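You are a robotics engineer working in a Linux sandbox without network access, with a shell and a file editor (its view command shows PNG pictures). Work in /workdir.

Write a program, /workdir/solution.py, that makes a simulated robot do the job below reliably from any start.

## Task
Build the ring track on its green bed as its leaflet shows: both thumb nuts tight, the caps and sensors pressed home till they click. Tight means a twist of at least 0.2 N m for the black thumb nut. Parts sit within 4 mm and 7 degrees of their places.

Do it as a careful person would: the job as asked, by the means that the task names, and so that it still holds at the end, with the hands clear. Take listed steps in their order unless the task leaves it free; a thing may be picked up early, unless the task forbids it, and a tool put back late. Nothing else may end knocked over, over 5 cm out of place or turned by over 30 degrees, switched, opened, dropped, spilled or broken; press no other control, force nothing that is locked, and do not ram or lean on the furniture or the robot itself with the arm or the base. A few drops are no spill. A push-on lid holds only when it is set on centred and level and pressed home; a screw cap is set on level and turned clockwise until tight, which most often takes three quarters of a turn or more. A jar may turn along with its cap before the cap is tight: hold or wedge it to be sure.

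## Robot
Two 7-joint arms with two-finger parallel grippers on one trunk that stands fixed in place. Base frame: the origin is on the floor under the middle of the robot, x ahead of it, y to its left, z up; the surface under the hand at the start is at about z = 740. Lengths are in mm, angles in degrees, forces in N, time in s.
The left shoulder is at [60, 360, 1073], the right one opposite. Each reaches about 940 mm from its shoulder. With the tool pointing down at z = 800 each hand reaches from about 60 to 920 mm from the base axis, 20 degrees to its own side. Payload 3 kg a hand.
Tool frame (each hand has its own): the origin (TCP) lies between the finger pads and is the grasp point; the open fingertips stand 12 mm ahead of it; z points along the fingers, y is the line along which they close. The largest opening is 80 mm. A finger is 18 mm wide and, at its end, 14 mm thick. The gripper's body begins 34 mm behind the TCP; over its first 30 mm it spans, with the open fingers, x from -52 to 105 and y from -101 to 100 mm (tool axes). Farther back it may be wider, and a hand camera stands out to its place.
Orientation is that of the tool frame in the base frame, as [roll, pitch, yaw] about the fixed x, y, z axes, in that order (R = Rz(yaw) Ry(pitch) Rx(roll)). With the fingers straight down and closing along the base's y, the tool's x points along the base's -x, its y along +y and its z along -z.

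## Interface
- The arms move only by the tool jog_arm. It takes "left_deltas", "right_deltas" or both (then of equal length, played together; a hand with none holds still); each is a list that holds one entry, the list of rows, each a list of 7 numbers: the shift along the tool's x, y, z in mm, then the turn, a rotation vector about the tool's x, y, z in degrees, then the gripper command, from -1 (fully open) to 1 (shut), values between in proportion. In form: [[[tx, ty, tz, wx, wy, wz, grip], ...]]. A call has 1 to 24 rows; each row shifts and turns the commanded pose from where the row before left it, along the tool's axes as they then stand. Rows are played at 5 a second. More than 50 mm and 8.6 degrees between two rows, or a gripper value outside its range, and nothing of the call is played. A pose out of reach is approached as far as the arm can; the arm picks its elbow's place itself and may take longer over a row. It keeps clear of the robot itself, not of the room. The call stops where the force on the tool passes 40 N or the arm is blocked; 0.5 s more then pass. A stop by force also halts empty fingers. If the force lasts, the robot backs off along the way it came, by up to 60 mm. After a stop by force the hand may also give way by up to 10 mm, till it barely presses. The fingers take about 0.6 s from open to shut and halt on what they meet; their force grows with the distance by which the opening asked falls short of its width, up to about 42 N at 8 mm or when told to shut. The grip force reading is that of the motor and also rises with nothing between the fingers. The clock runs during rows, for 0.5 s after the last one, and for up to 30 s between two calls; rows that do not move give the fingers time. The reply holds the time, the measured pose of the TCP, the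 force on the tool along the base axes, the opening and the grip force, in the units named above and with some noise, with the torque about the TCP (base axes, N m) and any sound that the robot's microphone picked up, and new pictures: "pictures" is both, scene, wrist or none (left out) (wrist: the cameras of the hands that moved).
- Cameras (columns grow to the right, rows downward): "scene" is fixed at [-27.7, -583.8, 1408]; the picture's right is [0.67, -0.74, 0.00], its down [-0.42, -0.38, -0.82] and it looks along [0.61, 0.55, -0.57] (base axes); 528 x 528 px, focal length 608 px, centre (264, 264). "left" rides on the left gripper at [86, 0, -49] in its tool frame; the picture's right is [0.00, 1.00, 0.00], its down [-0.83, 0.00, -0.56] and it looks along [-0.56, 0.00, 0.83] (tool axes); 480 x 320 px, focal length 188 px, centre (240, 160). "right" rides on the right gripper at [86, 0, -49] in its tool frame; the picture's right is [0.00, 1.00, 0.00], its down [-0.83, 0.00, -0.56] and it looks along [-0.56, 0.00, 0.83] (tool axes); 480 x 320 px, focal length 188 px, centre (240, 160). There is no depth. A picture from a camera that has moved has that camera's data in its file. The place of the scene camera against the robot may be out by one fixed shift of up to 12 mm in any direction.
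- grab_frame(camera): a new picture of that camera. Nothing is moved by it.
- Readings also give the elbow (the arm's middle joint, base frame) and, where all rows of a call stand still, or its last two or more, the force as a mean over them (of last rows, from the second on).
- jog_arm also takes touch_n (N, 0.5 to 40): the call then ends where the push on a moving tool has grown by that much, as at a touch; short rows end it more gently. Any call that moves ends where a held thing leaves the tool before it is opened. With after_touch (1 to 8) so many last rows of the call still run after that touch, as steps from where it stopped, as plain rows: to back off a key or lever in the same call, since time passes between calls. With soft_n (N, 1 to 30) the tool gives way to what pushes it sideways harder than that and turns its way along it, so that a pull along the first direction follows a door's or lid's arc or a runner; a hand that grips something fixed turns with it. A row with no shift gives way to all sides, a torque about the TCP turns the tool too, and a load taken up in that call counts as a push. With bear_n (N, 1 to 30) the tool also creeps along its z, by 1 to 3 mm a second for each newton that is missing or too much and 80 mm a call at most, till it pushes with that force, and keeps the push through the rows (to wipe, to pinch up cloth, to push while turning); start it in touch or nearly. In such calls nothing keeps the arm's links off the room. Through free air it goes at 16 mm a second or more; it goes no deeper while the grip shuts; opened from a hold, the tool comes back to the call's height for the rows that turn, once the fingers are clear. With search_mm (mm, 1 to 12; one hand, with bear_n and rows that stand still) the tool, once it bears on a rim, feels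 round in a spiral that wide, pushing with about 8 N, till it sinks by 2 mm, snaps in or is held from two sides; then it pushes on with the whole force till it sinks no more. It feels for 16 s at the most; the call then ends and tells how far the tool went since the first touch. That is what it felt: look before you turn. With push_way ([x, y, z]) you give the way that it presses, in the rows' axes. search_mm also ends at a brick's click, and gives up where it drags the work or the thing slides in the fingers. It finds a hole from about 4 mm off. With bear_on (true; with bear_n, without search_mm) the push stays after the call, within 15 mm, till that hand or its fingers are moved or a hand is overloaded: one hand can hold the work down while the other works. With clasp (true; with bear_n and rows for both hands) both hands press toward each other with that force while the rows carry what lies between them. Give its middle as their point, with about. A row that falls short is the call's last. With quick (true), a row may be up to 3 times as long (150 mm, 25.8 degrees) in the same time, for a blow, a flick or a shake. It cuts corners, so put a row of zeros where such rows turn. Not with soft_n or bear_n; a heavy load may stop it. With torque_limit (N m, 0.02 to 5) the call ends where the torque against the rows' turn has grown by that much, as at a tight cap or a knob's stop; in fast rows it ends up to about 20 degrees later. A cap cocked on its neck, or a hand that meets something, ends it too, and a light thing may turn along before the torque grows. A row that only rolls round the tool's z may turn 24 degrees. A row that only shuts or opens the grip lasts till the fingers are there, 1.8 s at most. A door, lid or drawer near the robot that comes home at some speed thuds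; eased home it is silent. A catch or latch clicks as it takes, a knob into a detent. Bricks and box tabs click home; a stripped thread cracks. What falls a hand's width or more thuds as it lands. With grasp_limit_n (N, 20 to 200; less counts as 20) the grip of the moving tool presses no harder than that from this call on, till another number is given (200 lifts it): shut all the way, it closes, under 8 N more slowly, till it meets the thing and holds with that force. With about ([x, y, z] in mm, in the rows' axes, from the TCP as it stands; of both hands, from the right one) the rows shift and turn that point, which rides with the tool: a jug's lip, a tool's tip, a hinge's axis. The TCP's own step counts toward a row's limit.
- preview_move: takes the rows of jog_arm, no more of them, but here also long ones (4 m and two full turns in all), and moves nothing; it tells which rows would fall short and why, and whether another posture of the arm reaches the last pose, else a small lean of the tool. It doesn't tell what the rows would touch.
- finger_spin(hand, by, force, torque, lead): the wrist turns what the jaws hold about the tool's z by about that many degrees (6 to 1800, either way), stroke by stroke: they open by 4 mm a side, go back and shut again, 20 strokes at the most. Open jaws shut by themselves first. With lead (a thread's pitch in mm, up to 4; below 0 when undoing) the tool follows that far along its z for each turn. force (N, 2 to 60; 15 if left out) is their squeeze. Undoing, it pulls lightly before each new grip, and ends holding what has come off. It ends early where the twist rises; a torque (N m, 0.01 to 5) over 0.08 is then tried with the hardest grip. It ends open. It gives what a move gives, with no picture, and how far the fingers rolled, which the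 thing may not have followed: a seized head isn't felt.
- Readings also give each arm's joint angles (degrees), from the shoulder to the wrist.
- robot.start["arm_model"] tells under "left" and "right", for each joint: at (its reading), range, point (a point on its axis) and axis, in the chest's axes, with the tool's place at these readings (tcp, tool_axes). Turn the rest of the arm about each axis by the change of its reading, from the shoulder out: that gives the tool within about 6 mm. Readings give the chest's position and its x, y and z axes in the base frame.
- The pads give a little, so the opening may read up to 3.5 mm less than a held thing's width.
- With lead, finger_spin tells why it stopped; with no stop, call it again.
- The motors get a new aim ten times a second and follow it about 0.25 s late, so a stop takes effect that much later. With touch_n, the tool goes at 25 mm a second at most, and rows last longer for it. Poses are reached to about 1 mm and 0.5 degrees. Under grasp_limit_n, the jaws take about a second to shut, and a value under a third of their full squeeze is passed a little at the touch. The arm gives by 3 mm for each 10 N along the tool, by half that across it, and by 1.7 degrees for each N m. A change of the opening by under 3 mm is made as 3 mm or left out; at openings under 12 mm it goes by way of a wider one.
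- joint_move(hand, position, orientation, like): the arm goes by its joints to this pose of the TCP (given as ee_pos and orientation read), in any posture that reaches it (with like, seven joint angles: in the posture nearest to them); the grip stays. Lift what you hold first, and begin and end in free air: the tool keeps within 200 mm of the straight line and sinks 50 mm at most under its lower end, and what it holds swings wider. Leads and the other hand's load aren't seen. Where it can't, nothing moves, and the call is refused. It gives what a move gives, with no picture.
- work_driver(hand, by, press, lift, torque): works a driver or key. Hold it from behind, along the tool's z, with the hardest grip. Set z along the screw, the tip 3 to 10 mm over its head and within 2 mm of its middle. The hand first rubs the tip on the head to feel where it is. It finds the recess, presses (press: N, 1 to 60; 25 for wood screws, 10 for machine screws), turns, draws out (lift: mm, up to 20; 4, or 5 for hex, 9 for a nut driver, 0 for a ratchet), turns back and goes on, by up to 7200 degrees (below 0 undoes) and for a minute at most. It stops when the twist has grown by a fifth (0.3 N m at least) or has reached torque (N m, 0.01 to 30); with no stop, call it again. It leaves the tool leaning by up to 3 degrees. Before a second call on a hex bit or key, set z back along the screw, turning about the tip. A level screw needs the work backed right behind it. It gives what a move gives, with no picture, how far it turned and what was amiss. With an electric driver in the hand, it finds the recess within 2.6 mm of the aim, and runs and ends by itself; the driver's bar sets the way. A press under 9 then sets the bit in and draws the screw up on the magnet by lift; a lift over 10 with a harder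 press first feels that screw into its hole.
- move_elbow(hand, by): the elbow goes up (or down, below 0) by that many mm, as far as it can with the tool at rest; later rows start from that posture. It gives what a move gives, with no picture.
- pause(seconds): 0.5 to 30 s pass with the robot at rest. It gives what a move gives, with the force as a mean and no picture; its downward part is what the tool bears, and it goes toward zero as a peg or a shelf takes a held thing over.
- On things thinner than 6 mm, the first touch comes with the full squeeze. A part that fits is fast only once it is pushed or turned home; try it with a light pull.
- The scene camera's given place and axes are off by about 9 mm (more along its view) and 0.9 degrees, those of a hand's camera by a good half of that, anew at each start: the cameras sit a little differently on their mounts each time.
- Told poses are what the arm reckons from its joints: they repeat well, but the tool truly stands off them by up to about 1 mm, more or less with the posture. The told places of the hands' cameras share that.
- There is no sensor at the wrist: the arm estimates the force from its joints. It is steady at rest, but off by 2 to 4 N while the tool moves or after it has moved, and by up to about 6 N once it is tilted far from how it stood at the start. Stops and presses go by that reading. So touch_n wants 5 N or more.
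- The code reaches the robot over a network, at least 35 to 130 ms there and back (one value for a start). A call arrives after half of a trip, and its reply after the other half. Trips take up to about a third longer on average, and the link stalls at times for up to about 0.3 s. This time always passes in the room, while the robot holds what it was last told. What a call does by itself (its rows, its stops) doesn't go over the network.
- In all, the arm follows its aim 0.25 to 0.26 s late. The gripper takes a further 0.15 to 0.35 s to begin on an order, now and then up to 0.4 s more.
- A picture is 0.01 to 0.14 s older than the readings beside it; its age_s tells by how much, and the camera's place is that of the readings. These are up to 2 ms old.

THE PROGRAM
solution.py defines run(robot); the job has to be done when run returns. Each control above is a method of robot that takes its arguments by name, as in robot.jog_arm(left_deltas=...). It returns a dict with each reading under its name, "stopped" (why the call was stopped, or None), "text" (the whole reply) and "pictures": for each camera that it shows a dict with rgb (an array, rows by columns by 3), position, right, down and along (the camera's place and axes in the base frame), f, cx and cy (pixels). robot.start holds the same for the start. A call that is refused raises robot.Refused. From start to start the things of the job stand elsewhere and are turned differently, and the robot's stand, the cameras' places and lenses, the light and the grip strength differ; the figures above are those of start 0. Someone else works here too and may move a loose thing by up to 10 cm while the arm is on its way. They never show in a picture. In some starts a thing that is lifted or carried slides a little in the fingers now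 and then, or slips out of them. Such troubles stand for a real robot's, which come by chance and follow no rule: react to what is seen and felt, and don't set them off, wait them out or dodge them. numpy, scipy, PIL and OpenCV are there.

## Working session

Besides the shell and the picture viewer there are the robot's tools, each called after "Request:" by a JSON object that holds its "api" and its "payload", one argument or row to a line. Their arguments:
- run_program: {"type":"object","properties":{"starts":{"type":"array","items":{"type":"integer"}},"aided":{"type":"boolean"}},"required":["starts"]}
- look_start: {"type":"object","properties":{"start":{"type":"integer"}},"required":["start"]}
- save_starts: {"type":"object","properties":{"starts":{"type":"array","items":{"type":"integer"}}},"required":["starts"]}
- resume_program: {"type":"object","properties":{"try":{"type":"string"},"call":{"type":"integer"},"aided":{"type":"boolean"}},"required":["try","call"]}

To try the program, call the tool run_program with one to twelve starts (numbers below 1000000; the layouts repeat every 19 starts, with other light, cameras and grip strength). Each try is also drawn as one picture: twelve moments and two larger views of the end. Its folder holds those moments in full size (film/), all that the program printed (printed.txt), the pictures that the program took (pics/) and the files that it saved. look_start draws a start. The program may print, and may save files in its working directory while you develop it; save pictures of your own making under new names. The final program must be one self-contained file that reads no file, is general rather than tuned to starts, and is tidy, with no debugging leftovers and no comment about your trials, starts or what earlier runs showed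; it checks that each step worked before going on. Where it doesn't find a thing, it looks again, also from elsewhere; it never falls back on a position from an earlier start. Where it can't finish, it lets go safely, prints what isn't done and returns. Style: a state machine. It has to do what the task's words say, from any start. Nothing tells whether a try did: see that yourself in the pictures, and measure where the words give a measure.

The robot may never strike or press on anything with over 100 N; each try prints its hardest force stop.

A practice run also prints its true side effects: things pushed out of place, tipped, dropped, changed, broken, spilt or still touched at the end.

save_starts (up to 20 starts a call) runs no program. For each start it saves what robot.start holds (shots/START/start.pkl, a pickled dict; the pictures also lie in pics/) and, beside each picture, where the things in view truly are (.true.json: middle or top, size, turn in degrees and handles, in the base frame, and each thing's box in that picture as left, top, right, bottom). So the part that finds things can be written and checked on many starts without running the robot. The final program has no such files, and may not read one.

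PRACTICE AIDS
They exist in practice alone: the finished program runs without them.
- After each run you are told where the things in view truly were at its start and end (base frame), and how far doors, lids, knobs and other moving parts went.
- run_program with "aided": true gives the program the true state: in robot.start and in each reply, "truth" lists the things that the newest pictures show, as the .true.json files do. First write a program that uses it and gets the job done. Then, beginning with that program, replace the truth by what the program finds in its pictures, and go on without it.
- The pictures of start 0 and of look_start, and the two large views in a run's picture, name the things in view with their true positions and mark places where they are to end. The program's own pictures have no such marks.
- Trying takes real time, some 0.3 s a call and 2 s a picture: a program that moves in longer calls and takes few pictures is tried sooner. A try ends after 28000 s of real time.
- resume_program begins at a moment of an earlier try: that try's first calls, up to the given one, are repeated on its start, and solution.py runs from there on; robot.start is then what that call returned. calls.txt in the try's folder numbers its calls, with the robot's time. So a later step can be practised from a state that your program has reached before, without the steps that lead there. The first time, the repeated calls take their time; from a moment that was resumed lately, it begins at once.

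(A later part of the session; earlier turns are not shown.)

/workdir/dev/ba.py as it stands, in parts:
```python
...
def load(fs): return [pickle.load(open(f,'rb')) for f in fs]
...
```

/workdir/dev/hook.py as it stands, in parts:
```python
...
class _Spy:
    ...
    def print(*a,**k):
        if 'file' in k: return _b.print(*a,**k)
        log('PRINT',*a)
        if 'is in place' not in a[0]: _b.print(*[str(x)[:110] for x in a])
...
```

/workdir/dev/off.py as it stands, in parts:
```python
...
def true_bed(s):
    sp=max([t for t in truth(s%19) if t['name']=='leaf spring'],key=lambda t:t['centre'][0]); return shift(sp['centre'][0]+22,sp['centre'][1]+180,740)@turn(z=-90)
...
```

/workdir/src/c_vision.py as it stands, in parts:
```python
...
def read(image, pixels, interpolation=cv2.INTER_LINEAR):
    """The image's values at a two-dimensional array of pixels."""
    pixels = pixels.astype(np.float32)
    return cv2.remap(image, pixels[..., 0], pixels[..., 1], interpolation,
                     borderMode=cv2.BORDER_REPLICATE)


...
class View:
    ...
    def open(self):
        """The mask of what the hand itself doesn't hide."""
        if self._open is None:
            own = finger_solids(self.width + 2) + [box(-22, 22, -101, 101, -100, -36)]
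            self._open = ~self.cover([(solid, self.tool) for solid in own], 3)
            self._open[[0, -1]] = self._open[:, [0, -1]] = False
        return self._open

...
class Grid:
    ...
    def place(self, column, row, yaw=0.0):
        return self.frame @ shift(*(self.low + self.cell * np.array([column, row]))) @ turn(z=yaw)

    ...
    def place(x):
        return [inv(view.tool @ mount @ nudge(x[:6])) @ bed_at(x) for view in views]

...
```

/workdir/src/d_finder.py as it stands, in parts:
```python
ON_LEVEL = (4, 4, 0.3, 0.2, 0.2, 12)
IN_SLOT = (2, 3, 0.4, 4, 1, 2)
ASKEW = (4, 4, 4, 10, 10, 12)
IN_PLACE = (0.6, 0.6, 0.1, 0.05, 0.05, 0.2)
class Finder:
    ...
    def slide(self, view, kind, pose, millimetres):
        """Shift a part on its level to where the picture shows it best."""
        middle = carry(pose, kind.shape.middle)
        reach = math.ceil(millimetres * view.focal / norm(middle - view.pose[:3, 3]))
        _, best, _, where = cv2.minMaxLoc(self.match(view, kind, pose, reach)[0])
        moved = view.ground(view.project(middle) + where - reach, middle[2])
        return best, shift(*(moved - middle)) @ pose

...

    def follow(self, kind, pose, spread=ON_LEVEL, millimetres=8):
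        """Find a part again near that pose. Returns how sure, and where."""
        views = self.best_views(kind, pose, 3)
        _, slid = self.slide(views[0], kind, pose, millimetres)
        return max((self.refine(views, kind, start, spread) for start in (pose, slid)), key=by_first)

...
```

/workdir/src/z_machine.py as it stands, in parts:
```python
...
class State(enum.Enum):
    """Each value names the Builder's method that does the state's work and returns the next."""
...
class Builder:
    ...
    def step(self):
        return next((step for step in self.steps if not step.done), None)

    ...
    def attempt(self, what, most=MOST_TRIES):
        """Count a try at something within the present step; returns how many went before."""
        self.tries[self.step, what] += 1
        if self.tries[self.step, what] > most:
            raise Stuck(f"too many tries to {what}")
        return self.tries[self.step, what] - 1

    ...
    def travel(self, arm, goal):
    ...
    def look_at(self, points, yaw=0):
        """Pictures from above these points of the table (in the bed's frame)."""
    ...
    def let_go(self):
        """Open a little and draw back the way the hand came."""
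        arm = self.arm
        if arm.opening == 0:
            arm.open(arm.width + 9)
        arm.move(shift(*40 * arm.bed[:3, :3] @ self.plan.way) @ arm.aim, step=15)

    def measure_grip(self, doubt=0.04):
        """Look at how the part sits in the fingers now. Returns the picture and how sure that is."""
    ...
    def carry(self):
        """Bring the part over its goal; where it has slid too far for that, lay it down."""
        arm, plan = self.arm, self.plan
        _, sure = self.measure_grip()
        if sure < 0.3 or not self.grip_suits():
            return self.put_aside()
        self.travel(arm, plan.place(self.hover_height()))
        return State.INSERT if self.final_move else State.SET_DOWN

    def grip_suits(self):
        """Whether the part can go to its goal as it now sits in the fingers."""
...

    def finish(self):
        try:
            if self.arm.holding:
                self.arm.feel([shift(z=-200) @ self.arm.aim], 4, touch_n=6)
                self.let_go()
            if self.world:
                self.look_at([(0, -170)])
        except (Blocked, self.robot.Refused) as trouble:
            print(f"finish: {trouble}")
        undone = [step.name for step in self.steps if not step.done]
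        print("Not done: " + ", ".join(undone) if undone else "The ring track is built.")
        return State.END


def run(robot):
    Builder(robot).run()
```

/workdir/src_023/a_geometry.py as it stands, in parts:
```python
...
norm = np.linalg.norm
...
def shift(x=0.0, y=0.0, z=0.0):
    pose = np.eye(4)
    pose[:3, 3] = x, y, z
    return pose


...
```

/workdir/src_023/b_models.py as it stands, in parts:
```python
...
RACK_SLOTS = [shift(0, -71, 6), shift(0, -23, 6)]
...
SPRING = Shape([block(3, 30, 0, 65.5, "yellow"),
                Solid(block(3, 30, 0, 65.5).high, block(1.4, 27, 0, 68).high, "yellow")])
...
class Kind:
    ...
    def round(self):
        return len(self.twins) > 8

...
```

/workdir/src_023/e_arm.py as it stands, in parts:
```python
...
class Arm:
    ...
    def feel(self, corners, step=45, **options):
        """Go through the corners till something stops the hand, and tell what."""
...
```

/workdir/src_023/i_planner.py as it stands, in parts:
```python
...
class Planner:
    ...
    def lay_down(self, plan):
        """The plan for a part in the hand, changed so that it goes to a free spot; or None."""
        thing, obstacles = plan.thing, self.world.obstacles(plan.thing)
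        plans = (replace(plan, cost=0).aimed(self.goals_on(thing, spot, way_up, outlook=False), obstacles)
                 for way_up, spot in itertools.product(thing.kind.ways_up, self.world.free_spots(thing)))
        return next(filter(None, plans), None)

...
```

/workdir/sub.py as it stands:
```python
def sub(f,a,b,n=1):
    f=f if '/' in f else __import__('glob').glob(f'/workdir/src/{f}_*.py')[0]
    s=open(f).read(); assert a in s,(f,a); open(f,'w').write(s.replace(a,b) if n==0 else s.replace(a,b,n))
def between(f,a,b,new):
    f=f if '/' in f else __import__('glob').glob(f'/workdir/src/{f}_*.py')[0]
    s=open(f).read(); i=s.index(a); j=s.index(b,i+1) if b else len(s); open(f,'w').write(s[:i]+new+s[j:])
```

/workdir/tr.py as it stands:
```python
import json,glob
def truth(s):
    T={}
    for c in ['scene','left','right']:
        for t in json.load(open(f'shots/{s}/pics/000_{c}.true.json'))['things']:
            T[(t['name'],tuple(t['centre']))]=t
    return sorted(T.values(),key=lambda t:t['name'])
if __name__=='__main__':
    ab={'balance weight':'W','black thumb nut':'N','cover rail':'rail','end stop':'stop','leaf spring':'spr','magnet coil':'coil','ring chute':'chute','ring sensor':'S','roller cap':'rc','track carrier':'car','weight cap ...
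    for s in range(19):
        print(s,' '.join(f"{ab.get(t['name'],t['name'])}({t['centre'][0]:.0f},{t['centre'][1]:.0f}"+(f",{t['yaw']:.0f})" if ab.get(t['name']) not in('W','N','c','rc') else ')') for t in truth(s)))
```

```bash
cd /workdir && cat src/g_steps.py src/h_world.py src/i_planner.py; cat bd; cat build.py; ls dev; ls runs | tail -30
```

```text
# ----------------------------------------------------------------------------------------------
# The leaflet's steps
# ----------------------------------------------------------------------------------------------

@dataclass(eq=False)
class Step:
    """A part's place on the bed, what it sits on, how far and from which way it goes on, and how
    far the hand may lean as it does."""
    name: str
    place: np.ndarray
    base: str
    travel: float
    way: np.ndarray
    lean: float
    done: bool = False

    @property
    def kind(self):
        return KINDS[self.name.split()[-1]]

    @property
    def snaps(self):
        return self.kind.name in ("cap", "sensor")

    @property
    def threaded(self):
        return self.kind.name == "nut"

    @property
    def goals(self):
        return Goals([self.place @ twin for twin in self.kind.twins], self.way, self.lean)


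def leaflet_steps():
    return [Step("coil", shift(0, 0, 19.5), "bed", 59, UP, 35),
            Step("left spring", shift(-59.8, 0, 23.4) @ turn(y=SLANT), "bed", 24, SLANT_UP, 70),
            Step("right spring", shift(46.2, 0, 23.4) @ turn(y=SLANT), "bed", 24, SLANT_UP, 70),
            Step("left weight", shift(-94, 0, 19.5), "bed", 27, UP, 35),
            Step("right weight", shift(94, 0, 19.5), "bed", 27, UP, 35),
            Step("left cap", shift(-94, 0, 39), "bed", 8, UP, 15),
            Step("right cap", shift(94, 0, 39), "bed", 8, UP, 15),
            Step("carrier", shift(7.5, 0, 75.4), "bed", 16, SLANT_UP, 35),
            Step("chute", shift(10, 0, 102.8), "carrier", 28, UP, 35),
            Step("rail", shift(0.5, 0, 112.6), "chute", 18, UP, 35),
            Step("left nut", shift(-28, 10, 121.6), "rail", 9, UP, 3),
            Step("right nut", shift(44, 10, 121.6), "rail", 9, UP, 3),
            Step("stop", shift(107.8, 0, 112.8), "chute", 12, UP, 35),
            Step("left sensor", shift(-77.7, -8, 113.8), "rail", 8, UP, 65),
            Step("right sensor", shift(79.3, -8, 113.8), "rail", 8, UP, 65)]


# ----------------------------------------------------------------------------------------------
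# What is known of the bench
# ----------------------------------------------------------------------------------------------

LEVELS = (0, 10, 20, 32, 46, 60, 103, 113, 122)


class World:
    """The things that stand fast, the loose parts, and the clutter that belongs to no step."""

    def __init__(self, bed):
        self.bed, self.table = bed, bed[2, 3]
        self.fast = [Thing(KINDS["bed"], bed), Thing(KINDS["surrounds"], bed)]
        self.loose, self.clutter = [], []

    def things(self, *without):
        return [thing for thing in self.fast + self.loose if thing not in without]

    def named(self, name):
        return next((thing for thing in self.fast if thing.kind.name == name), None)

    def stock(self, kind):
        return [thing for thing in self.loose if thing.kind is kind]

    def obstacles(self, *without, more=()):
        return Obstacles(self.things(*without) + self.clutter + list(more), self.table)

    def grid(self, height=0.0):
        return Grid(self.bed @ shift(z=height), BENCH_LOW, BENCH_HIGH, 3)

    def spread_of(self, thing):
        """How far a loose thing's pose may be out."""
        kind = thing.kind
        if kind.name == "spring" and thing.pose[2, 2] > 0.9:
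            return IN_SLOT
        level = min(kind.tilt_between(way_up, thing.pose) for way_up in kind.ways_up) < 2
        return ON_LEVEL if level and thing.corners[:, 2].min() < self.table + 2 else ASKEW

    def find_fixtures(self, views):
        """Find the leaflet and the rack; tell whether both are there."""
        finder, rack = Finder(views, self.fast), KINDS["rack"]
        racks = [finder.settle(rack, spot, rack.ways_up) for spot in finder.spots(rack, self.grid())]
        leaflet = find_leaflet(views, self.bed)
        if leaflet is None or not racks or racks[0][0] < 0.3:
            return False
        self.fast += [Thing(KINDS["leaflet"], leaflet), Thing(rack, racks[0][1])]
        return True

    def forget_moved(self, views):
        """Drop the loose things whose places these pictures show empty, and return them."""
        moved = [thing for thing in self.loose if Finder(views, self.things(thing)).misses(thing)]
        self.loose = [thing for thing in self.loose if thing not in moved]
        return moved

    def find_at(self, views, kind, places, count, enough):
        """Look for parts at these poses, till there are that many of the kind."""
        for place in places:
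            others = [thing for thing in self.things() if thing.kind is kind]
            if len(self.stock(kind)) < count and all(gap(place, other.pose)[0] > 15 for other in others):
                sure, pose = Finder(views, self.things()).follow(kind, place, IN_SLOT, 4)
                if sure > enough and gap(pose, place)[0] < 8:
                    self.loose.append(Thing(kind, pose))

    def find_parts(self, views, needed, strayed):
        """Look for parts till there are as many of each kind as needed says."""
        slots = [self.named("rack").pose @ slot for slot in RACK_SLOTS]
        self.find_at(views, KINDS["spring"], slots, needed["spring"], 0.33)
        grids = [self.grid(height) for height in (LEVELS if strayed else LEVELS[:1])]
        for names in (("carrier", "chute", "rail", "coil", "spring"),
                      ("weight", "cap", "nut", "stop", "sensor")):
            kinds = [KINDS[name] for name in names if len(self.stock(KINDS[name])) < needed[name]]
            if any(kind.paint == "dark" for kind in kinds):
                kinds.append(KINDS["roller"])
            for thing in Finder(views, self.things()).find(kinds, grids, strayed):
                if len(self.stock(thing.kind)) < needed[thing.kind.name]:
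                    self.loose.append(thing)

    def find_clutter(self, views):
        """Take whatever else covers the table in these pictures for something to keep clear of."""
        grid = self.grid()
        points = grid.points(0)
        looks = sum(read((view.open & ~view.cover(bodies_of(self.things()), 4)).astype(np.float32),
                         view.project(points)) * (norm(points - view.pose[:3, 3], axis=-1) < 340)
                    for view in views)
        tape = ndimage.binary_opening(grid.shows(views, "tape"), np.ones((14, 1)))
        bare = grid.shows(views, "table") | ndimage.binary_dilation(tape, np.ones((41, 3)))
        covered = ndimage.binary_opening((looks > 1.5) & ~bare, np.ones((3, 3)))
        seen = points[looks > 1.5]
        self.clutter = [thing for thing in self.clutter
                        if not (norm(seen[:, :2] - thing.middle[:2], axis=1) < 30).any()]
        labels, count = ndimage.label(covered)
        for index in range(1, count + 1):
            (x, y), size, yaw = cv2.minAreaRect(points[labels == index][:, :2].astype(np.float32))
            shape = Shape([block(size[0] + 8, size[1] + 8, 0, 22)])
            self.clutter.append(Thing(fixture("clutter", shape), shift(x, y, self.table) @ turn(z=yaw)))

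    def free_spots(self, thing):
        """Places before the bed, in its frame, with room to lay a thing down; the best first."""
        room = 30 if thing.kind.long else thing.kind.shape.radius
        others = [solid.moved(inv(self.bed) @ pose)
                  for solid, pose in bodies_of(self.things(thing) + self.clutter)]
        points = Grid(np.eye(4), (-250, -180), (340, 20), 10).points(10).reshape(-1, 3)
        free = np.min([solid.distance(points) for solid in others], 0) - room
        here = carry(inv(self.bed), thing.middle)
        worth = np.minimum(free, 70) - 0.05 * norm(points - here, axis=1) - 0.03 * np.abs(points[:, 0])
        worth -= 0.5 * np.maximum(400 - carry(self.bed, points)[:, 0], 0)
        spots = []
        for index in np.argsort(-worth):
            if free[index] > 10 and all(norm(points[index] - other) > 70 for other in spots):
                spots.append(points[index])
        return [shift(x, y) for x, y, _ in spots[:8]]

    def rests(self, thing, spot, way_up):
        """The turned spots, in the bed's frame, on which a thing fits when it lies that way up."""
        obstacles, kind = self.obstacles(thing), thing.kind
        level = sum((way_up @ twin @ inv(way_up))[2, 2] > 0.999 for twin in kind.twins)
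        for yaw in range(0, 360 // level, 30):
            pose = kind.lying(spot @ turn(z=yaw), way_up)
            if ((carry(pose, kind.shape.corners)[:, :2] > BENCH_LOW).all()
                    and obstacles.clearance(kind.shape.bodies, self.bed @ pose) >= 10):
                yield spot @ turn(z=yaw)


# ----------------------------------------------------------------------------------------------
# Deciding what to move next
# ----------------------------------------------------------------------------------------------

# A part that is let go tipped by this much drops onto its face.
TIPS = [UPRIGHT, turn(y=15), turn(y=-15), turn(x=15), turn(x=-15)]


class Planner:
    def __init__(self, world, arms, steps):
        self.world, self.arms, self.steps = world, arms, steps
        self.vetted = set()

    def obstacles_at(self, step, *without):
        """What will be in the way by the time of a step."""
        earlier = [other for other in self.steps[:self.steps.index(step)] if not other.done]
        used = [thing for other in earlier if other.kind is not step.kind
                for thing in self.world.stock(other.kind)]
        built = [Thing(other.kind, self.world.bed @ other.place) for other in earlier]
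        return self.world.obstacles(*without, *used, more=built)

    def steps_for(self, thing):
        return [step for step in self.steps if step.kind is thing.kind and not step.done]

    def parts_for(self, step):
        """The parts that may serve for a step: one that has come to lie on the work goes first."""
        stock = self.world.stock(step.kind)
        work = [thing for thing in self.world.fast if thing.kind.pinches or thing.kind.name == "bed"]
        return [thing for thing in stock if propped(thing, work, 2)] or stock

    def place(self, step):
        """A plan to bring a part straight to the step's place, or None."""
        plans = [Picker(thing, self.arms, self.world.obstacles(thing)).plan(step.goals, exact=True)
                 for thing in self.parts_for(step)]
        return min(filter(None, plans), key=lambda plan: plan.cost, default=None)

    def goals_on(self, thing, spot, way_up, outlook=True):
        """The ways to lay a thing down there. With outlook, each costs what its next move will."""
        kind, poses, costs = thing.kind, [], []
        for rest in self.world.rests(thing, spot, way_up):
            cost = self.cost_from(thing, rest, way_up) if outlook else 0
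            for tip, twin in itertools.product(TIPS, kind.twins):
                poses.append(kind.lying(rest, tip @ way_up) @ twin)
                costs.append(cost + 10 * (tip is not UPRIGHT))
        return Goals(poses, UP, 48, np.array(costs))

    def cost_from(self, thing, rest, way_up):
        kind, step = thing.kind, self.steps_for(thing)[0]
        laid = Thing(kind, self.world.bed @ kind.lying(rest, way_up))
        picker = Picker(laid, self.arms, self.obstacles_at(step, thing))
        plan = picker.plan(step.goals, exact=True)
        if not plan and way_up is not kind.ways_up[0]:
            plan = picker.plan(self.goals_on(thing, rest, kind.ways_up[0], outlook=False))
        return plan.cost / 2 if plan else math.inf

    def shift(self, thing):
        """A plan to lay a thing on a free spot, as near to its usual way up as can be, or None."""
        for rough in (False, True):
            picker = Picker(thing, self.arms, self.world.obstacles(thing), rough)
            if not picker.first():
                continue
            for way_up, spot in itertools.product(thing.kind.ways_up, self.world.free_spots(thing)):
                plan = (picker.plan(self.goals_on(thing, spot, way_up, outlook=False))
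                        and picker.plan(self.goals_on(thing, spot, way_up)))
                if plan:
                    return plan
        return None

    def lay_down(self, plan):
        """The plan for a part in the hand, changed so that it goes to a free spot; or None."""
        thing, obstacles = plan.thing, self.world.obstacles(plan.thing)
        plans = (replace(plan, cost=0).aimed(self.goals_on(thing, spot, way_up, outlook=False), obstacles)
                 for way_up, spot in itertools.product(thing.kind.ways_up, self.world.free_spots(thing)))
        return next(filter(None, plans), None)

    def free(self, thing, waiting=()):
        """A plan to shift a thing, or else a neighbour that keeps the hand from it; or None."""
        plan = self.shift(thing)
        if plan or len(waiting) > 1:
            return plan
        bare = self.world.obstacles(*(set(self.world.loose) - set(waiting)))
        wish = Picker(thing, self.arms, bare).first() or Picker(thing, self.arms, bare, rough=True).first()
        return wish and self.clear(wish.pick, wish.opening, (*waiting, thing))

    def clear(self, tool, opening, waiting):
        """A plan to take a loose thing out of the way of a hand with that pose, or None."""
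        near = [(Obstacles([thing], -math.inf).crowding(tool, opening), thing)
                for thing in self.world.loose if thing not in waiting]
        plans = (self.free(thing, waiting) for cost, thing in sorted(near, key=by_first, reverse=True) if cost > 1)
        return next(filter(None, plans), None)

    def will_be_walled_in(self, thing):
        if np.greater(np.abs(carry(inv(self.world.bed), thing.middle)[:2]), (230, 180)).any():
            return False
        now = Picker(thing, self.arms, self.world.obstacles(*self.world.loose))
        later = Picker(thing, self.arms, self.obstacles_at(self.steps_for(thing)[-1], *self.world.loose))
        return not later.first(8) and (now.first(8) or not later.first(14))

    def make_room(self, step):
        """A plan to move a part that would be hard to take by the time it is needed, or None."""
        for thing in self.world.loose:
            if thing.kind is not step.kind and thing not in self.vetted:
                plan = self.will_be_walled_in(thing) and self.free(thing)
                if plan:
                    return plan
                self.vetted.add(thing)
        return None

    def prepare(self, step):
        """A plan that brings the step nearer when its part can't go straight to its place."""
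        stock, bare = self.parts_for(step), self.world.obstacles(*self.world.loose)
        for thing in stock:
            wish = Picker(thing, self.arms, bare).plan(step.goals, exact=True)
            plan = wish and (self.clear(wish.place(), wish.opening, [thing])
                             or self.clear(wish.pick, wish.opening, [thing])) or self.free(thing)
            if plan:
                return plan
        handy = Thing(step.kind, self.world.bed @ step.kind.lying(shift(y=-130), step.kind.ways_up[0]))
        wish = Picker(handy, self.arms, bare).plan(step.goals, exact=True)
        return wish and self.clear(wish.place(), wish.opening, stock)


#!/bin/bash
# dev build: ./bd [resume=RUN:CALL] [until=left_nut] [drop=0.3] [kinds=nut,cap]
cd /workdir; python build.py dev/hook.py
python - "$@" <<'PY'
import sys
c={}
for a in sys.argv[1:]:
    k,v=a.split('=')
    c[k]={'resume':lambda v:'/workdir/runs/%s/state%s.pkl'%tuple(v.split(':')),'drop':float,'kinds':lambda v:v.split(','),'until':lambda v:v.replace('_',' ')}[k](v)
open('solution.py','a').write(f'_CFG.update({c})\n')
PY
import sys,glob
# usage: build.py [extra files...]   (final: no arguments)
pat='src/[a-y]_*.py' if any('exp' in a for a in sys.argv[1:]) else 'src/*.py'
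s=''.join(open(f).read() for f in sorted(glob.glob(pat))+sys.argv[1:]).rstrip()+'\n'
compile(s,'solution.py','exec'); open('solution.py','w').write(s); print(len(s.split('\n')),'lines')
ba.py
base.py
brief.py
cal006.pkl
exp1.py
exp2.py
fitcore.py
fits.py
heights.py
hook.py
joints.py
lint.py
m1.py
off.py
poses006.pkl
rec.py
slides.py
t2.py
t3.py
t_cal.py
t_col.py
t_find.py
t_hand.py
t_inhand.py
t_pick.py
t_plan.py
tones006.pkl
worlds006.pkl
013_start97
014_start97
015_start100
015_start97
016_start100
016_start101
016_start95
016_start96
016_start98
016_start99
017_start101
018_start109
018_start114
018_start98
018_start99
019_start98
019_start99
020_start99
021_start99
022_start101
022_start109
022_start114
022_start96
023_start121
023_start122
023_start123
023_start124
023_start125
023_start126
023_start127
```

```bash
cd /workdir && cat dev/hook.py dev/brief.py dev/off.py; cat sub.py
```

```text
# ---- dev hook
import pickle as _pk, time as _time, os as _os
np.set_printoptions(suppress=True,linewidth=200,precision=1)
_LOG=open('log.txt','w'); _J=open('joints.txt','w'); _N=[0]; _CALLS=[0]
def log(*a): print(*a,file=_LOG,flush=True)
def six(T): return np.r_[T[:3,3],turn_of(T)]
def _extra(r): return [l.replace('the force on the tool changed by as much as was asked','TOUCH').split('; the commanded pose')[0] for l in r['text'].split('\n') if l and not l.startswith(('left_','right_','chest','t:','left joints','right joints','picture','pics/')) and '.png' not in l]
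class _Spy:
    def __init__(s,r): s._r=r
    def __getattr__(s,n):
        f=getattr(s._r,n)
        if n in('start','Refused'): return f
        def g(**k):
            _CALLS[0]+=1; r=f(**k); side=k.get('hand') or ('left' if 'left_deltas' in k else 'right')
            if side+'_ee_pos' in r:
                _J.write(' '.join(map(str,[_CALLS[0],int(side=='left'),*r[side+'_ee_pos'],*r[side+'_orientation'],*r[side+'_joint angles']]))+'\n'); _J.flush()
                log(f"   #{_CALLS[0]} {n[:3]} {side[0]} t{r['t']:.0f}",np.array(r[side+'_ee_pos']),'F',np.array(r[side+'_ft_force']),'w',r[side+'_grip_width'],*[f'{a}={b}' for a,b in k.items() if a not in(side+'_deltas','pictures','push_way','hand')],*_extra(r))
            elif 'fall short' in r['text']: log(f'   #{_CALLS[0]}',n,r['text'][:200])
            return r
        return g
_look=Arm.look
def _look2(self):
    v=_look(self); _N[0]+=1; v.name=str(_N[0]); v.truth=self.reply.get('truth'); log('   view',v.name)
    _pk.dump(dict(self.reply['pictures'][self.side],tp=v.tool[:3,3],tR=v.tool[:3,:3],w=v.width,side=self.side,mount=self.camera.mount,tone=self.camera.table_tone,truth=self.reply.get('truth')),open(f'v{_N[0]}.pkl','wb'))
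    return v
Arm.look=_look2
_run=run
def run(robot):
    for c in('left','right'):
        if c not in robot.start['pictures']: robot.start['pictures'][c]=robot.grab_frame(camera=c)['pictures'][c]
    try: _run(_Spy(robot))
    except BaseException:
        import traceback; log(traceback.format_exc()); raise
if 'Builder' in globals():
    import builtins as _b
    def print(*a,**k):
        if 'file' in k: return _b.print(*a,**k)
        log('PRINT',*a)
        if 'is in place' not in a[0]: _b.print(*[str(x)[:110] for x in a])
    def _wrap(cls,name,after):
        f=getattr(cls,name)
        def g(self,*a,**k):
            t=_time.process_time(); r=f(self,*a,**k); after(self,r,_time.process_time()-t,*a); return r
        setattr(cls,name,g)
    _REC=[]
    def _rec(views,kind,pose):
        _REC.extend((v.name,kind.name,pose) for v in views); _pk.dump(_REC,open('rec.pkl','wb'))
    _NM={'weight':'balance weight','nut':'black thumb nut','rail':'cover rail','stop':'end stop','coil':'magnet coil','chute':'ring chute','carrier':'track carrier','cap':'weight cap','spring':'leaf spring','sensor':'ring sensor'}
    def _tr(v,k,held):
        m=carry(v.tool@held,k.shape.middle); t=min([t for t in v.truth or [] if t['name']==_NM[k.name]],key=lambda t:norm(t['centre']-m),default=None)
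        if not t: return ''
        c=carry(inv(v.tool),t['centre']); return f"true {c.round()} tilt {t.get('tilt')} err {(carry(held,k.shape.middle)-c).round()}"
    def _dump(b):
        w=b.world; L=lambda ts:[(t.kind.name,t.pose) for t in ts]
        _pk.dump(dict(bed=w.bed,beds=[a.bed for a in b.arms],cams=[(a.camera.mount,a.camera.table_tone) for a in b.arms],aims=[a.aim for a in b.arms],parked=[a.parked for a in b.arms],arm=b.arms.index(b.arm),fast=L(w.fast),loose=L(w.loose),clutter=[(np.ptp(t.kind.shape.corners,axis=0),t.pose) for t in w.clutter],done=[s.done for s in b.steps],lost=b.lost_at),open(f'state{_CALLS[0]}.pkl','wb'))
    def _state(n):
        f=getattr(Builder,n)
        def g(self):
            log('STATE',n,self.step and self.step.name,'call',_CALLS[0])
            if n in('choose','search'): _dump(self)
            t=_time.process_time(); r=f(self); t=_time.process_time()-t
            w=self.world; uv=lambda t:carry(inv(w.bed),t.middle).round()
            if n=='choose' and self.step and self.plan and r is not State.SEARCH: p=self.plan; log('plan',p.thing.kind.name,uv(p.thing),'final' if self.final_move else f'ASIDE to {p.goal[:2,3]}',p.arm.side,f'cost {p.cost:.1f} leans {norm(lean_of(p.pick)):.0f} {norm(lean_of(p.place())):.0f}',p.grip[:3,3],'' if r is State.APPROACH else 'UNREACHABLE',f'{t:.0f}s')
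            if n in('survey','search'): log('found',*[f'{t.kind.name}{uv(t)}'+(f' tilt{angle_between(t.pose[:3,2],UP):.0f}' if n=='search' else '') for t in w.loose[-(15 if n=='survey' else 1):]],'missing',self.missing,'clutter',*[uv(t)[:2] for t in w.clutter if uv(t)[0]<390],f'{t:.0f}s')
            return r
        setattr(Builder,n,g)
    for _s in State:
        if _s.value: _state(_s.value)
    _wrap(Finder,'in_hand',lambda s,r,t,k,h,*a:(log(f'inhand {r[0]:.2f}',six(r[1]@inv(h)),_tr(s.views[0],k,r[1])),_rec(s.views,k,s.views[0].tool@r[1])))
    _wrap(Finder,'follow',lambda s,r,t,k,p,*a:(log(f'follow {k.name} {r[0]:.2f}',six(inv(p)@r[1])),_rec(s.views[-1:],k,r[1])))
    _wrap(Finder,'refine',lambda s,r,t,v,k,p,sp=None,*a:sp not in(None,ON_LEVEL,IN_SLOT,ASKEW) and (log(f'{"base" if sp==IN_PLACE else "refine"} {k.name} {r[0]:.2f}',six(inv(p)@r[1])),_rec(v[:1],k,r[1])))
    def _aim(s,r,t,v): log('seat',r[:3,3],'shift',r[:3,3]-s.plan.place()[:3,3])
    _wrap(Builder,'aim_at_base',_aim)
    _CFG=dict(resume=None,drop=0,kinds=None)
    _init=Builder.__init__
    def _init2(self,robot):
        if not _CFG['resume']: return _init(self,robot)
        st=_pk.load(open(_CFG['resume'],'rb')); _init(self,robot); w=self.world=World(st['bed']); self.planner=Planner(w,self.arms,self.steps)
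        w.fast=[Thing(KINDS[k],T) for k,T in st['fast']]; w.loose=[Thing(KINDS[k],T) for k,T in st['loose']]
        for t,f in zip(w.loose,st.get('strayed',[])): t.strayed=f
        w.clutter=[Thing(fixture('clutter',Shape([block(s[0],s[1],0,22)])),T) for s,T in st['clutter']]
        for i,a in enumerate(self.arms): a.bed=st['beds'][i]; a.camera=Camera(*st['cams'][i]); a.aim=st['aims'][i]; a.parked=st['parked'][i]; a.opening=a.width
        self.arm=self.arms[st['arm']]; self.lost_at=st['lost']
        for s,d in zip(self.steps,st['done']): s.done=d
        self.find_bed=lambda: State.SEARCH if self.lost_at else State.CHOOSE
        _CALLS[0]=int(re.search(r'state(\d+)',_CFG['resume'])[1])+2
        if _CFG.get('until'):
            ch=self.choose
            self.choose=lambda: State.END if next(s for s in self.steps if s.name==_CFG['until']).done else ch()
    Builder.__init__=_init2
    _travel=Builder.travel; _DROPPED=set()
    def _travel2(self,arm,goal):
        if arm.holding and self.final_move and self.step not in _DROPPED:
            _DROPPED.add(self.step); rng=np.random.default_rng(int(abs(goal[0,3]*1000)))
            if rng.random()<_CFG['drop'] and (not _CFG['kinds'] or self.step.kind.name in _CFG['kinds']):
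                c=self.world.obstacles(self.plan.thing).route(arm,arm.aim,goal,self.plan.loaded_hand); P=arm.path([arm.aim]+c); P=P[:max(1,int(len(P)*rng.uniform(.1,.7)))]
                for i in range(0,len(P),24): arm.jog(P[i:i+24])
                log('INJECT drop',self.step.name,carry(inv(arm.bed),arm.aim[:3,3]).round()); arm.open(arm.width+8); arm.open(0); raise Blocked('injected drop')
        return _travel(self,arm,goal)
    Builder.travel=_travel2
# compact story of each try in a run: only what's unusual
import sys,re,glob,numpy as np
sq=lambda s:re.sub(r'\[ +','[',re.sub(r' +',' ',s)).replace('. ',' ').replace('.]',']')
for d in sorted(glob.glob(f'/workdir/runs/{sys.argv[1]}*')):
    out=[];st='';last='';spins=[];seen={}
    for l in open(d+'/log.txt'):
        l=l.strip()
        if l.startswith('STATE'):
            st=l[6:]; k=st.rsplit(' call',1)[0]; seen[k]=seen.get(k,0)+1
            if st.startswith(('press','loosen')) or (st.startswith(('insert','calib','survey')) and seen[k]>1): out.append(st)
            if st.startswith('search') and not last.startswith(('set_down','recover')): out.append(f'{last.split()[0]}->{st}')
            last=st
        elif l.startswith('plan') and ('ASIDE' in l or 'UNREACH' in l): out.append(sq(l[5:].split(' leans')[0])+(' UNREACH' if 'UNREACH' in l else ''))
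        elif l.startswith('found') and not st.startswith('survey'): out.append(sq(l.split(' clutter')[0]).replace(' missing []',''))
        elif l.startswith('found') and 'missing []' not in l: out.append('survey '+l[l.index('missing'):].split(' clutter')[0])
        elif l.startswith('INJECT'): out.append(sq(l))
        elif l.startswith('PRINT') and 'in place' not in l: out.append(('SLIP' if 'left the tool' in l else l[6:100])+' @'+st)
        elif ' fin ' in l: spins.append(re.search(r'rolled: (-?\d+)',l)[1]+('!' if 'stopped' in l else ''))
    J=np.loadtxt(d+'/joints.txt')
    print(d.split('/')[-1],' | '.join(out),'| spins',*spins,'\n')
import os; os.environ['OMP_NUM_THREADS']='1'; os.environ['OPENBLAS_NUM_THREADS']='1'
import glob,pickle,sys,time,json
for f in sorted(glob.glob('/workdir/src/[a-y]_*.py')): exec(compile(open(f).read(),f,'exec'))
sys.path.insert(0,'/workdir'); os.chdir('/workdir')
from tr import truth
np.set_printoptions(suppress=True,linewidth=170,precision=2)
MOUNT=np.eye(4); MOUNT[:3,:3]=Rotation.from_euler('xyz',[-34.2,0,90],degrees=True).as_matrix(); MOUNT[:3,3]=[86,0,-49]
def loadview(f,cam):
    p=pickle.load(open(f,'rb')); T=np.eye(4); T[:3,:3]=p['tR']; T[:3,3]=p['tp']; v=View(p,cam,T,p['w']); v.name=f.split('/')[-1][:-4]; v.truth=p.get('truth'); return v
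def true_bed(s):
    sp=max([t for t in truth(s%19) if t['name']=='leaf spring'],key=lambda t:t['centre'][0]); return shift(sp['centre'][0]+22,sp['centre'][1]+180,740)@turn(z=-90)
def draw(v,items,sc=3,crop=True,gamma=.75,pad=8,label=None):
    im=(255*(v.rgb[:,:,::-1]/255.)**gamma).astype(np.uint8); im=cv2.resize(im,None,fx=sc,fy=sc,interpolation=cv2.INTER_CUBIC); U=[np.zeros((0,2))]
    for shape,T in items:
        i,u,n,w=v.edge_points(shape,inv(v.pose)@T); U.append(u)
        for q in (u+.5)*sc-.5: cv2.circle(im,tuple((q*16).astype(int)),8,(255,0,255),-1,cv2.LINE_AA,4)
    U=np.vstack(U)
    if crop and len(U):
        a=(np.maximum(U.min(0)-pad,0)*sc).astype(int); b=((U.max(0)+pad)*sc).astype(int); im=im[a[1]:b[1],a[0]:b[0]]
    im=np.ascontiguousarray(im[::-1,::-1]); cv2.putText(im,v.name if label is None else label,(3,12),0,.45,(0,0,255),1)
    return im
def sheet(name,ims,W=1700):
    rows=[];cur=[]
    for im in ims:
        if cur and sum(c.shape[1] for c in cur)+im.shape[1]>W: rows.append(cur);cur=[]
        cur.append(im[:,:W])
    rows.append(cur); out=[]
    W=max(sum(c.shape[1] for c in r) for r in rows)
    for r in rows:
        h=max(c.shape[0] for c in r); r=np.hstack([cv2.copyMakeBorder(c,0,h-c.shape[0],0,0,0) for c in r]); out.append(cv2.copyMakeBorder(r,0,0,0,W-r.shape[1],0))
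    cv2.imwrite(f'/workdir/v/{name}.png',np.vstack(out))
NAMES={'balance weight':'WEIGHT','black thumb nut':'NUT','cover rail':'RAIL','end stop':'STOP','magnet coil':'COIL','ring chute':'CHUTE','track carrier':'CARRIER','weight cap':'CAP','leaf spring':'SPRING','ring sensor':'SENSOR'}
def load006(s,pats=('s?_*','k?0')):
    cal=pickle.load(open('/workdir/dev/cal006.pkl','rb')); cams={k:Camera(cal[s,k][0],cal[s,k][2]) for k in 'lr'}
    fs=[f for p in pats for f in glob.glob(f'/workdir/runs/006_start{s}/{p}.pkl')]
    V=[loadview(f,cams[f.split('/')[-1][1]]) for f in sorted(fs)]
    return V,cal[s,'r'][1]
def rv(run,n):
    f=glob.glob(f'/workdir/runs/*{run}/v{n}.pkl'); f=sorted(f)[-1]; p=pickle.load(open(f,'rb')); return loadview(f,Camera(p['mount'],p['tone']))
def six(T): return np.r_[T[:3,3],turn_of(T)]
class _R: pass
def load_state(run,call=None):
    fs=sorted(glob.glob(f'/workdir/runs/{run}/state*.pkl'),key=lambda f:int(re.findall(r'\d+',f)[-1]))
    f=[f for f in fs if call is None or int(re.findall(r'\d+',f)[-1])<=call][-1]; st=pickle.load(open(f,'rb'))
    r=_R(); r.start=pickle.load(open('shots/0/start.pkl','rb')); arms=[Arm(r,'left'),Arm(r,'right')]; w=World(st['bed']); steps=leaflet_steps()
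    w.fast=[Thing(KINDS[k],T) for k,T in st['fast']]; w.loose=[Thing(KINDS[k],T) for k,T in st['loose']]
    w.clutter=[Thing(fixture('clutter',Shape([block(s[0],s[1],0,22)])),T) for s,T in st['clutter']]
    for i,a in enumerate(arms): a.bed=st['beds'][i]; a.camera=Camera(*st['cams'][i]); a.aim=st['aims'][i]; a.parked=st['parked'][i]
    for s,d in zip(steps,st['done']): s.done=d
    return w,arms,steps,Planner(w,arms,steps)
def sub(f,a,b,n=1):
    f=f if '/' in f else __import__('glob').glob(f'/workdir/src/{f}_*.py')[0]
    s=open(f).read(); assert a in s,(f,a); open(f,'w').write(s.replace(a,b) if n==0 else s.replace(a,b,n))
def between(f,a,b,new):
    f=f if '/' in f else __import__('glob').glob(f'/workdir/src/{f}_*.py')[0]
    s=open(f).read(); i=s.index(a); j=s.index(b,i+1) if b else len(s); open(f,'w').write(s[:i]+new+s[j:])
```

```bash
cd /workdir && cat > dev/t_spring.py <<'EOF'
exec(open('/workdir/dev/off.py').read())
for d in sorted(glob.glob('runs/019*')+glob.glob('runs/02[23]*')):
    run=d.split('/')[-1]
    fs=sorted(glob.glob(d+'/state*.pkl'),key=lambda f:int(re.findall(r'\d+',f)[-1]))
    st=pickle.load(open(fs[0],'rb'))
    T=None
    for n in range(13,24):
        p=pickle.load(open(f'{d}/v{n}.pkl','rb'))
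        t=[x for x in p['truth'] or [] if x['name']=='leaf spring']
        if len(t)==2: T=t
    rack=[P for k,P in st['fast'] if k=='rack'][0]
    rec=pickle.load(open(d+'/rec.pkl','rb'))
    out=[]
    for k,P in st['loose']:
        if k=='spring':
            m=carry(P,SPRING.middle); t=min(T,key=lambda t:norm(t['centre']-m)); c=np.array(t['centre'])
            slot=min((carry(rack@s,SPRING.middle) for s in RACK_SLOTS),key=lambda q:norm(q-c))
            fol=[carry(Q,SPRING.middle)[0]-c[0] for v,kk,Q in rec if kk=='spring' and norm(carry(Q,SPRING.middle)-c)<8][:2]
            out.append(f'survey {m[0]-c[0]:.1f} slot {slot[0]-c[0]:.1f} follow {np.round(fol,1)}')
    print(run,' | '.join(out), 'bed err',(st['bed'][:2,3]-true_bed(int(run.split('start')[1]))[:2,3]).round(1))
EOF
python dev/t_spring.py
```

```text
019_start98 survey -0.4 slot 0.6 follow [-0.4 -0.3] | survey -0.2 slot 0.6 follow [-0.2 -0.6] bed err [0.2 0.4]
019_start99 survey -0.2 slot -0.4 follow [-0.2 -1.3] | survey -0.3 slot -0.4 follow [-0.3 -1.2] bed err [-0.8 -0.6]
022_start101 survey 0.5 slot 0.4 follow [0.5 0.4] | survey 0.3 slot 0.4 follow [0.3 0.6] bed err [ 0.9 -0.3]
022_start109 survey 0.5 slot 0.3 follow [0.5 0.7] | survey 0.3 slot 0.3 follow [0.3 0.2] bed err [-0.5 -0. ]
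022_start114 survey 0.9 slot 0.3 follow [0.9 0.1] | survey -0.1 slot 0.3 follow [-0.1 -0.6] bed err [-0.1  0.4]
022_start96 survey 0.1 slot 0.7 follow [ 0.1 -1. ] | survey 0.4 slot 0.7 follow [0.4 0.7] bed err [-0.7  0.4]
023_start121 survey 1.3 slot 0.8 follow [1.3 0.4] | survey 0.5 slot 0.8 follow [0.5 3.4] bed err [-0.3  0.9]
023_start122 survey -0.3 slot 0.5 follow [-0.3 -0.5] | survey 0.2 slot 0.5 follow [ 0.2 -0.3] bed err [-0.5 -0.1]
023_start123 survey 0.1 slot 0.2 follow [0.1 0. ] | survey 0.3 slot 0.2 follow [ 0.3 -0.9] bed err [0.  0.4]
023_start124 survey -0.1 slot -0.2 follow [-0.1 -0.5] | survey -0.1 slot -0.2 follow [-0.1 -1.4] bed err [0.8 0.3]
023_start125 survey 0.1 slot 0.5 follow [ 0.1 -0.6] | survey 0.1 slot 0.5 follow [ 0.1 -0.4] bed err [0.1 0.4]
023_start126 survey 0.6 slot 0.4 follow [ 0.6 -0.1] | survey 0.1 slot 0.4 follow [ 0.1 -0.4] bed err [0.  0.7]
023_start127 survey -0.0 slot -0.1 follow [-0.   3.2] | survey -0.2 slot -0.1 follow [-0.2 -0.1] bed err [0.1 0. ]
```

```bash
cd /workdir && python - <<'EOF'
from sub import *
sub('d','IN_SLOT = (2, 3, 0.4, 4, 1, 2)\n','IN_SLOT = (0.1, 3, 0.4, 4, 0.2, 2)\nNEAR_SEAT = (2, 3, 0.4, 4, 1, 2)\n')
sub('d','''    def follow(self, kind, pose, spread=ON_LEVEL, millimetres=8):''','''    def follow(self, kind, pose, spread):''')
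sub('d','self.slide(views[0], kind, pose, millimetres)','self.slide(views[0], kind, pose, 2 * spread[0])')
sub('h','follow(kind, place, IN_SLOT, 4)','follow(kind, place, NEAR_SEAT)')
sub('z','''        _, sure = self.measure_grip()
        if sure < 0.3 or not self.grip_suits():
''','''        unseen = self.measure_grip()[1] < 0.3 and self.attempt("see the held part", 30) == 0
        if unseen or not self.grip_suits():
''')
between('z','    def finish(self):','def run(robot)','''    def finish(self):
        """Lay down what is still held, take the hand clear of the work, and tell how things stand."""
        arm = self.arm
        with contextlib.suppress(Blocked, self.robot.Refused):
            aside = arm.holding and self.planner.lay_down(self.plan)
            if aside:
                self.plan = aside
                self.travel(arm, aside.place(30))
        with contextlib.suppress(Blocked, self.robot.Refused):
            if arm.holding:
                arm.feel([shift(z=-200) @ arm.aim], 4, touch_n=6)
                self.let_go()
            if self.world:
                self.look_at([(0, -170)])
        undone = [step.name for step in self.steps if not step.done]
        print("Not done: " + ", ".join(undone) if undone else "The ring track is built.")
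        return State.END


''')
sub('dev/hook.py','(None,ON_LEVEL,IN_SLOT,ASKEW)','(None,ON_LEVEL,IN_SLOT,NEAR_SEAT,ASKEW)')
EOF
./bd; python dev/lint.py
```

```text
2182 lines
lines>110: [863, 1557, 2026]
```

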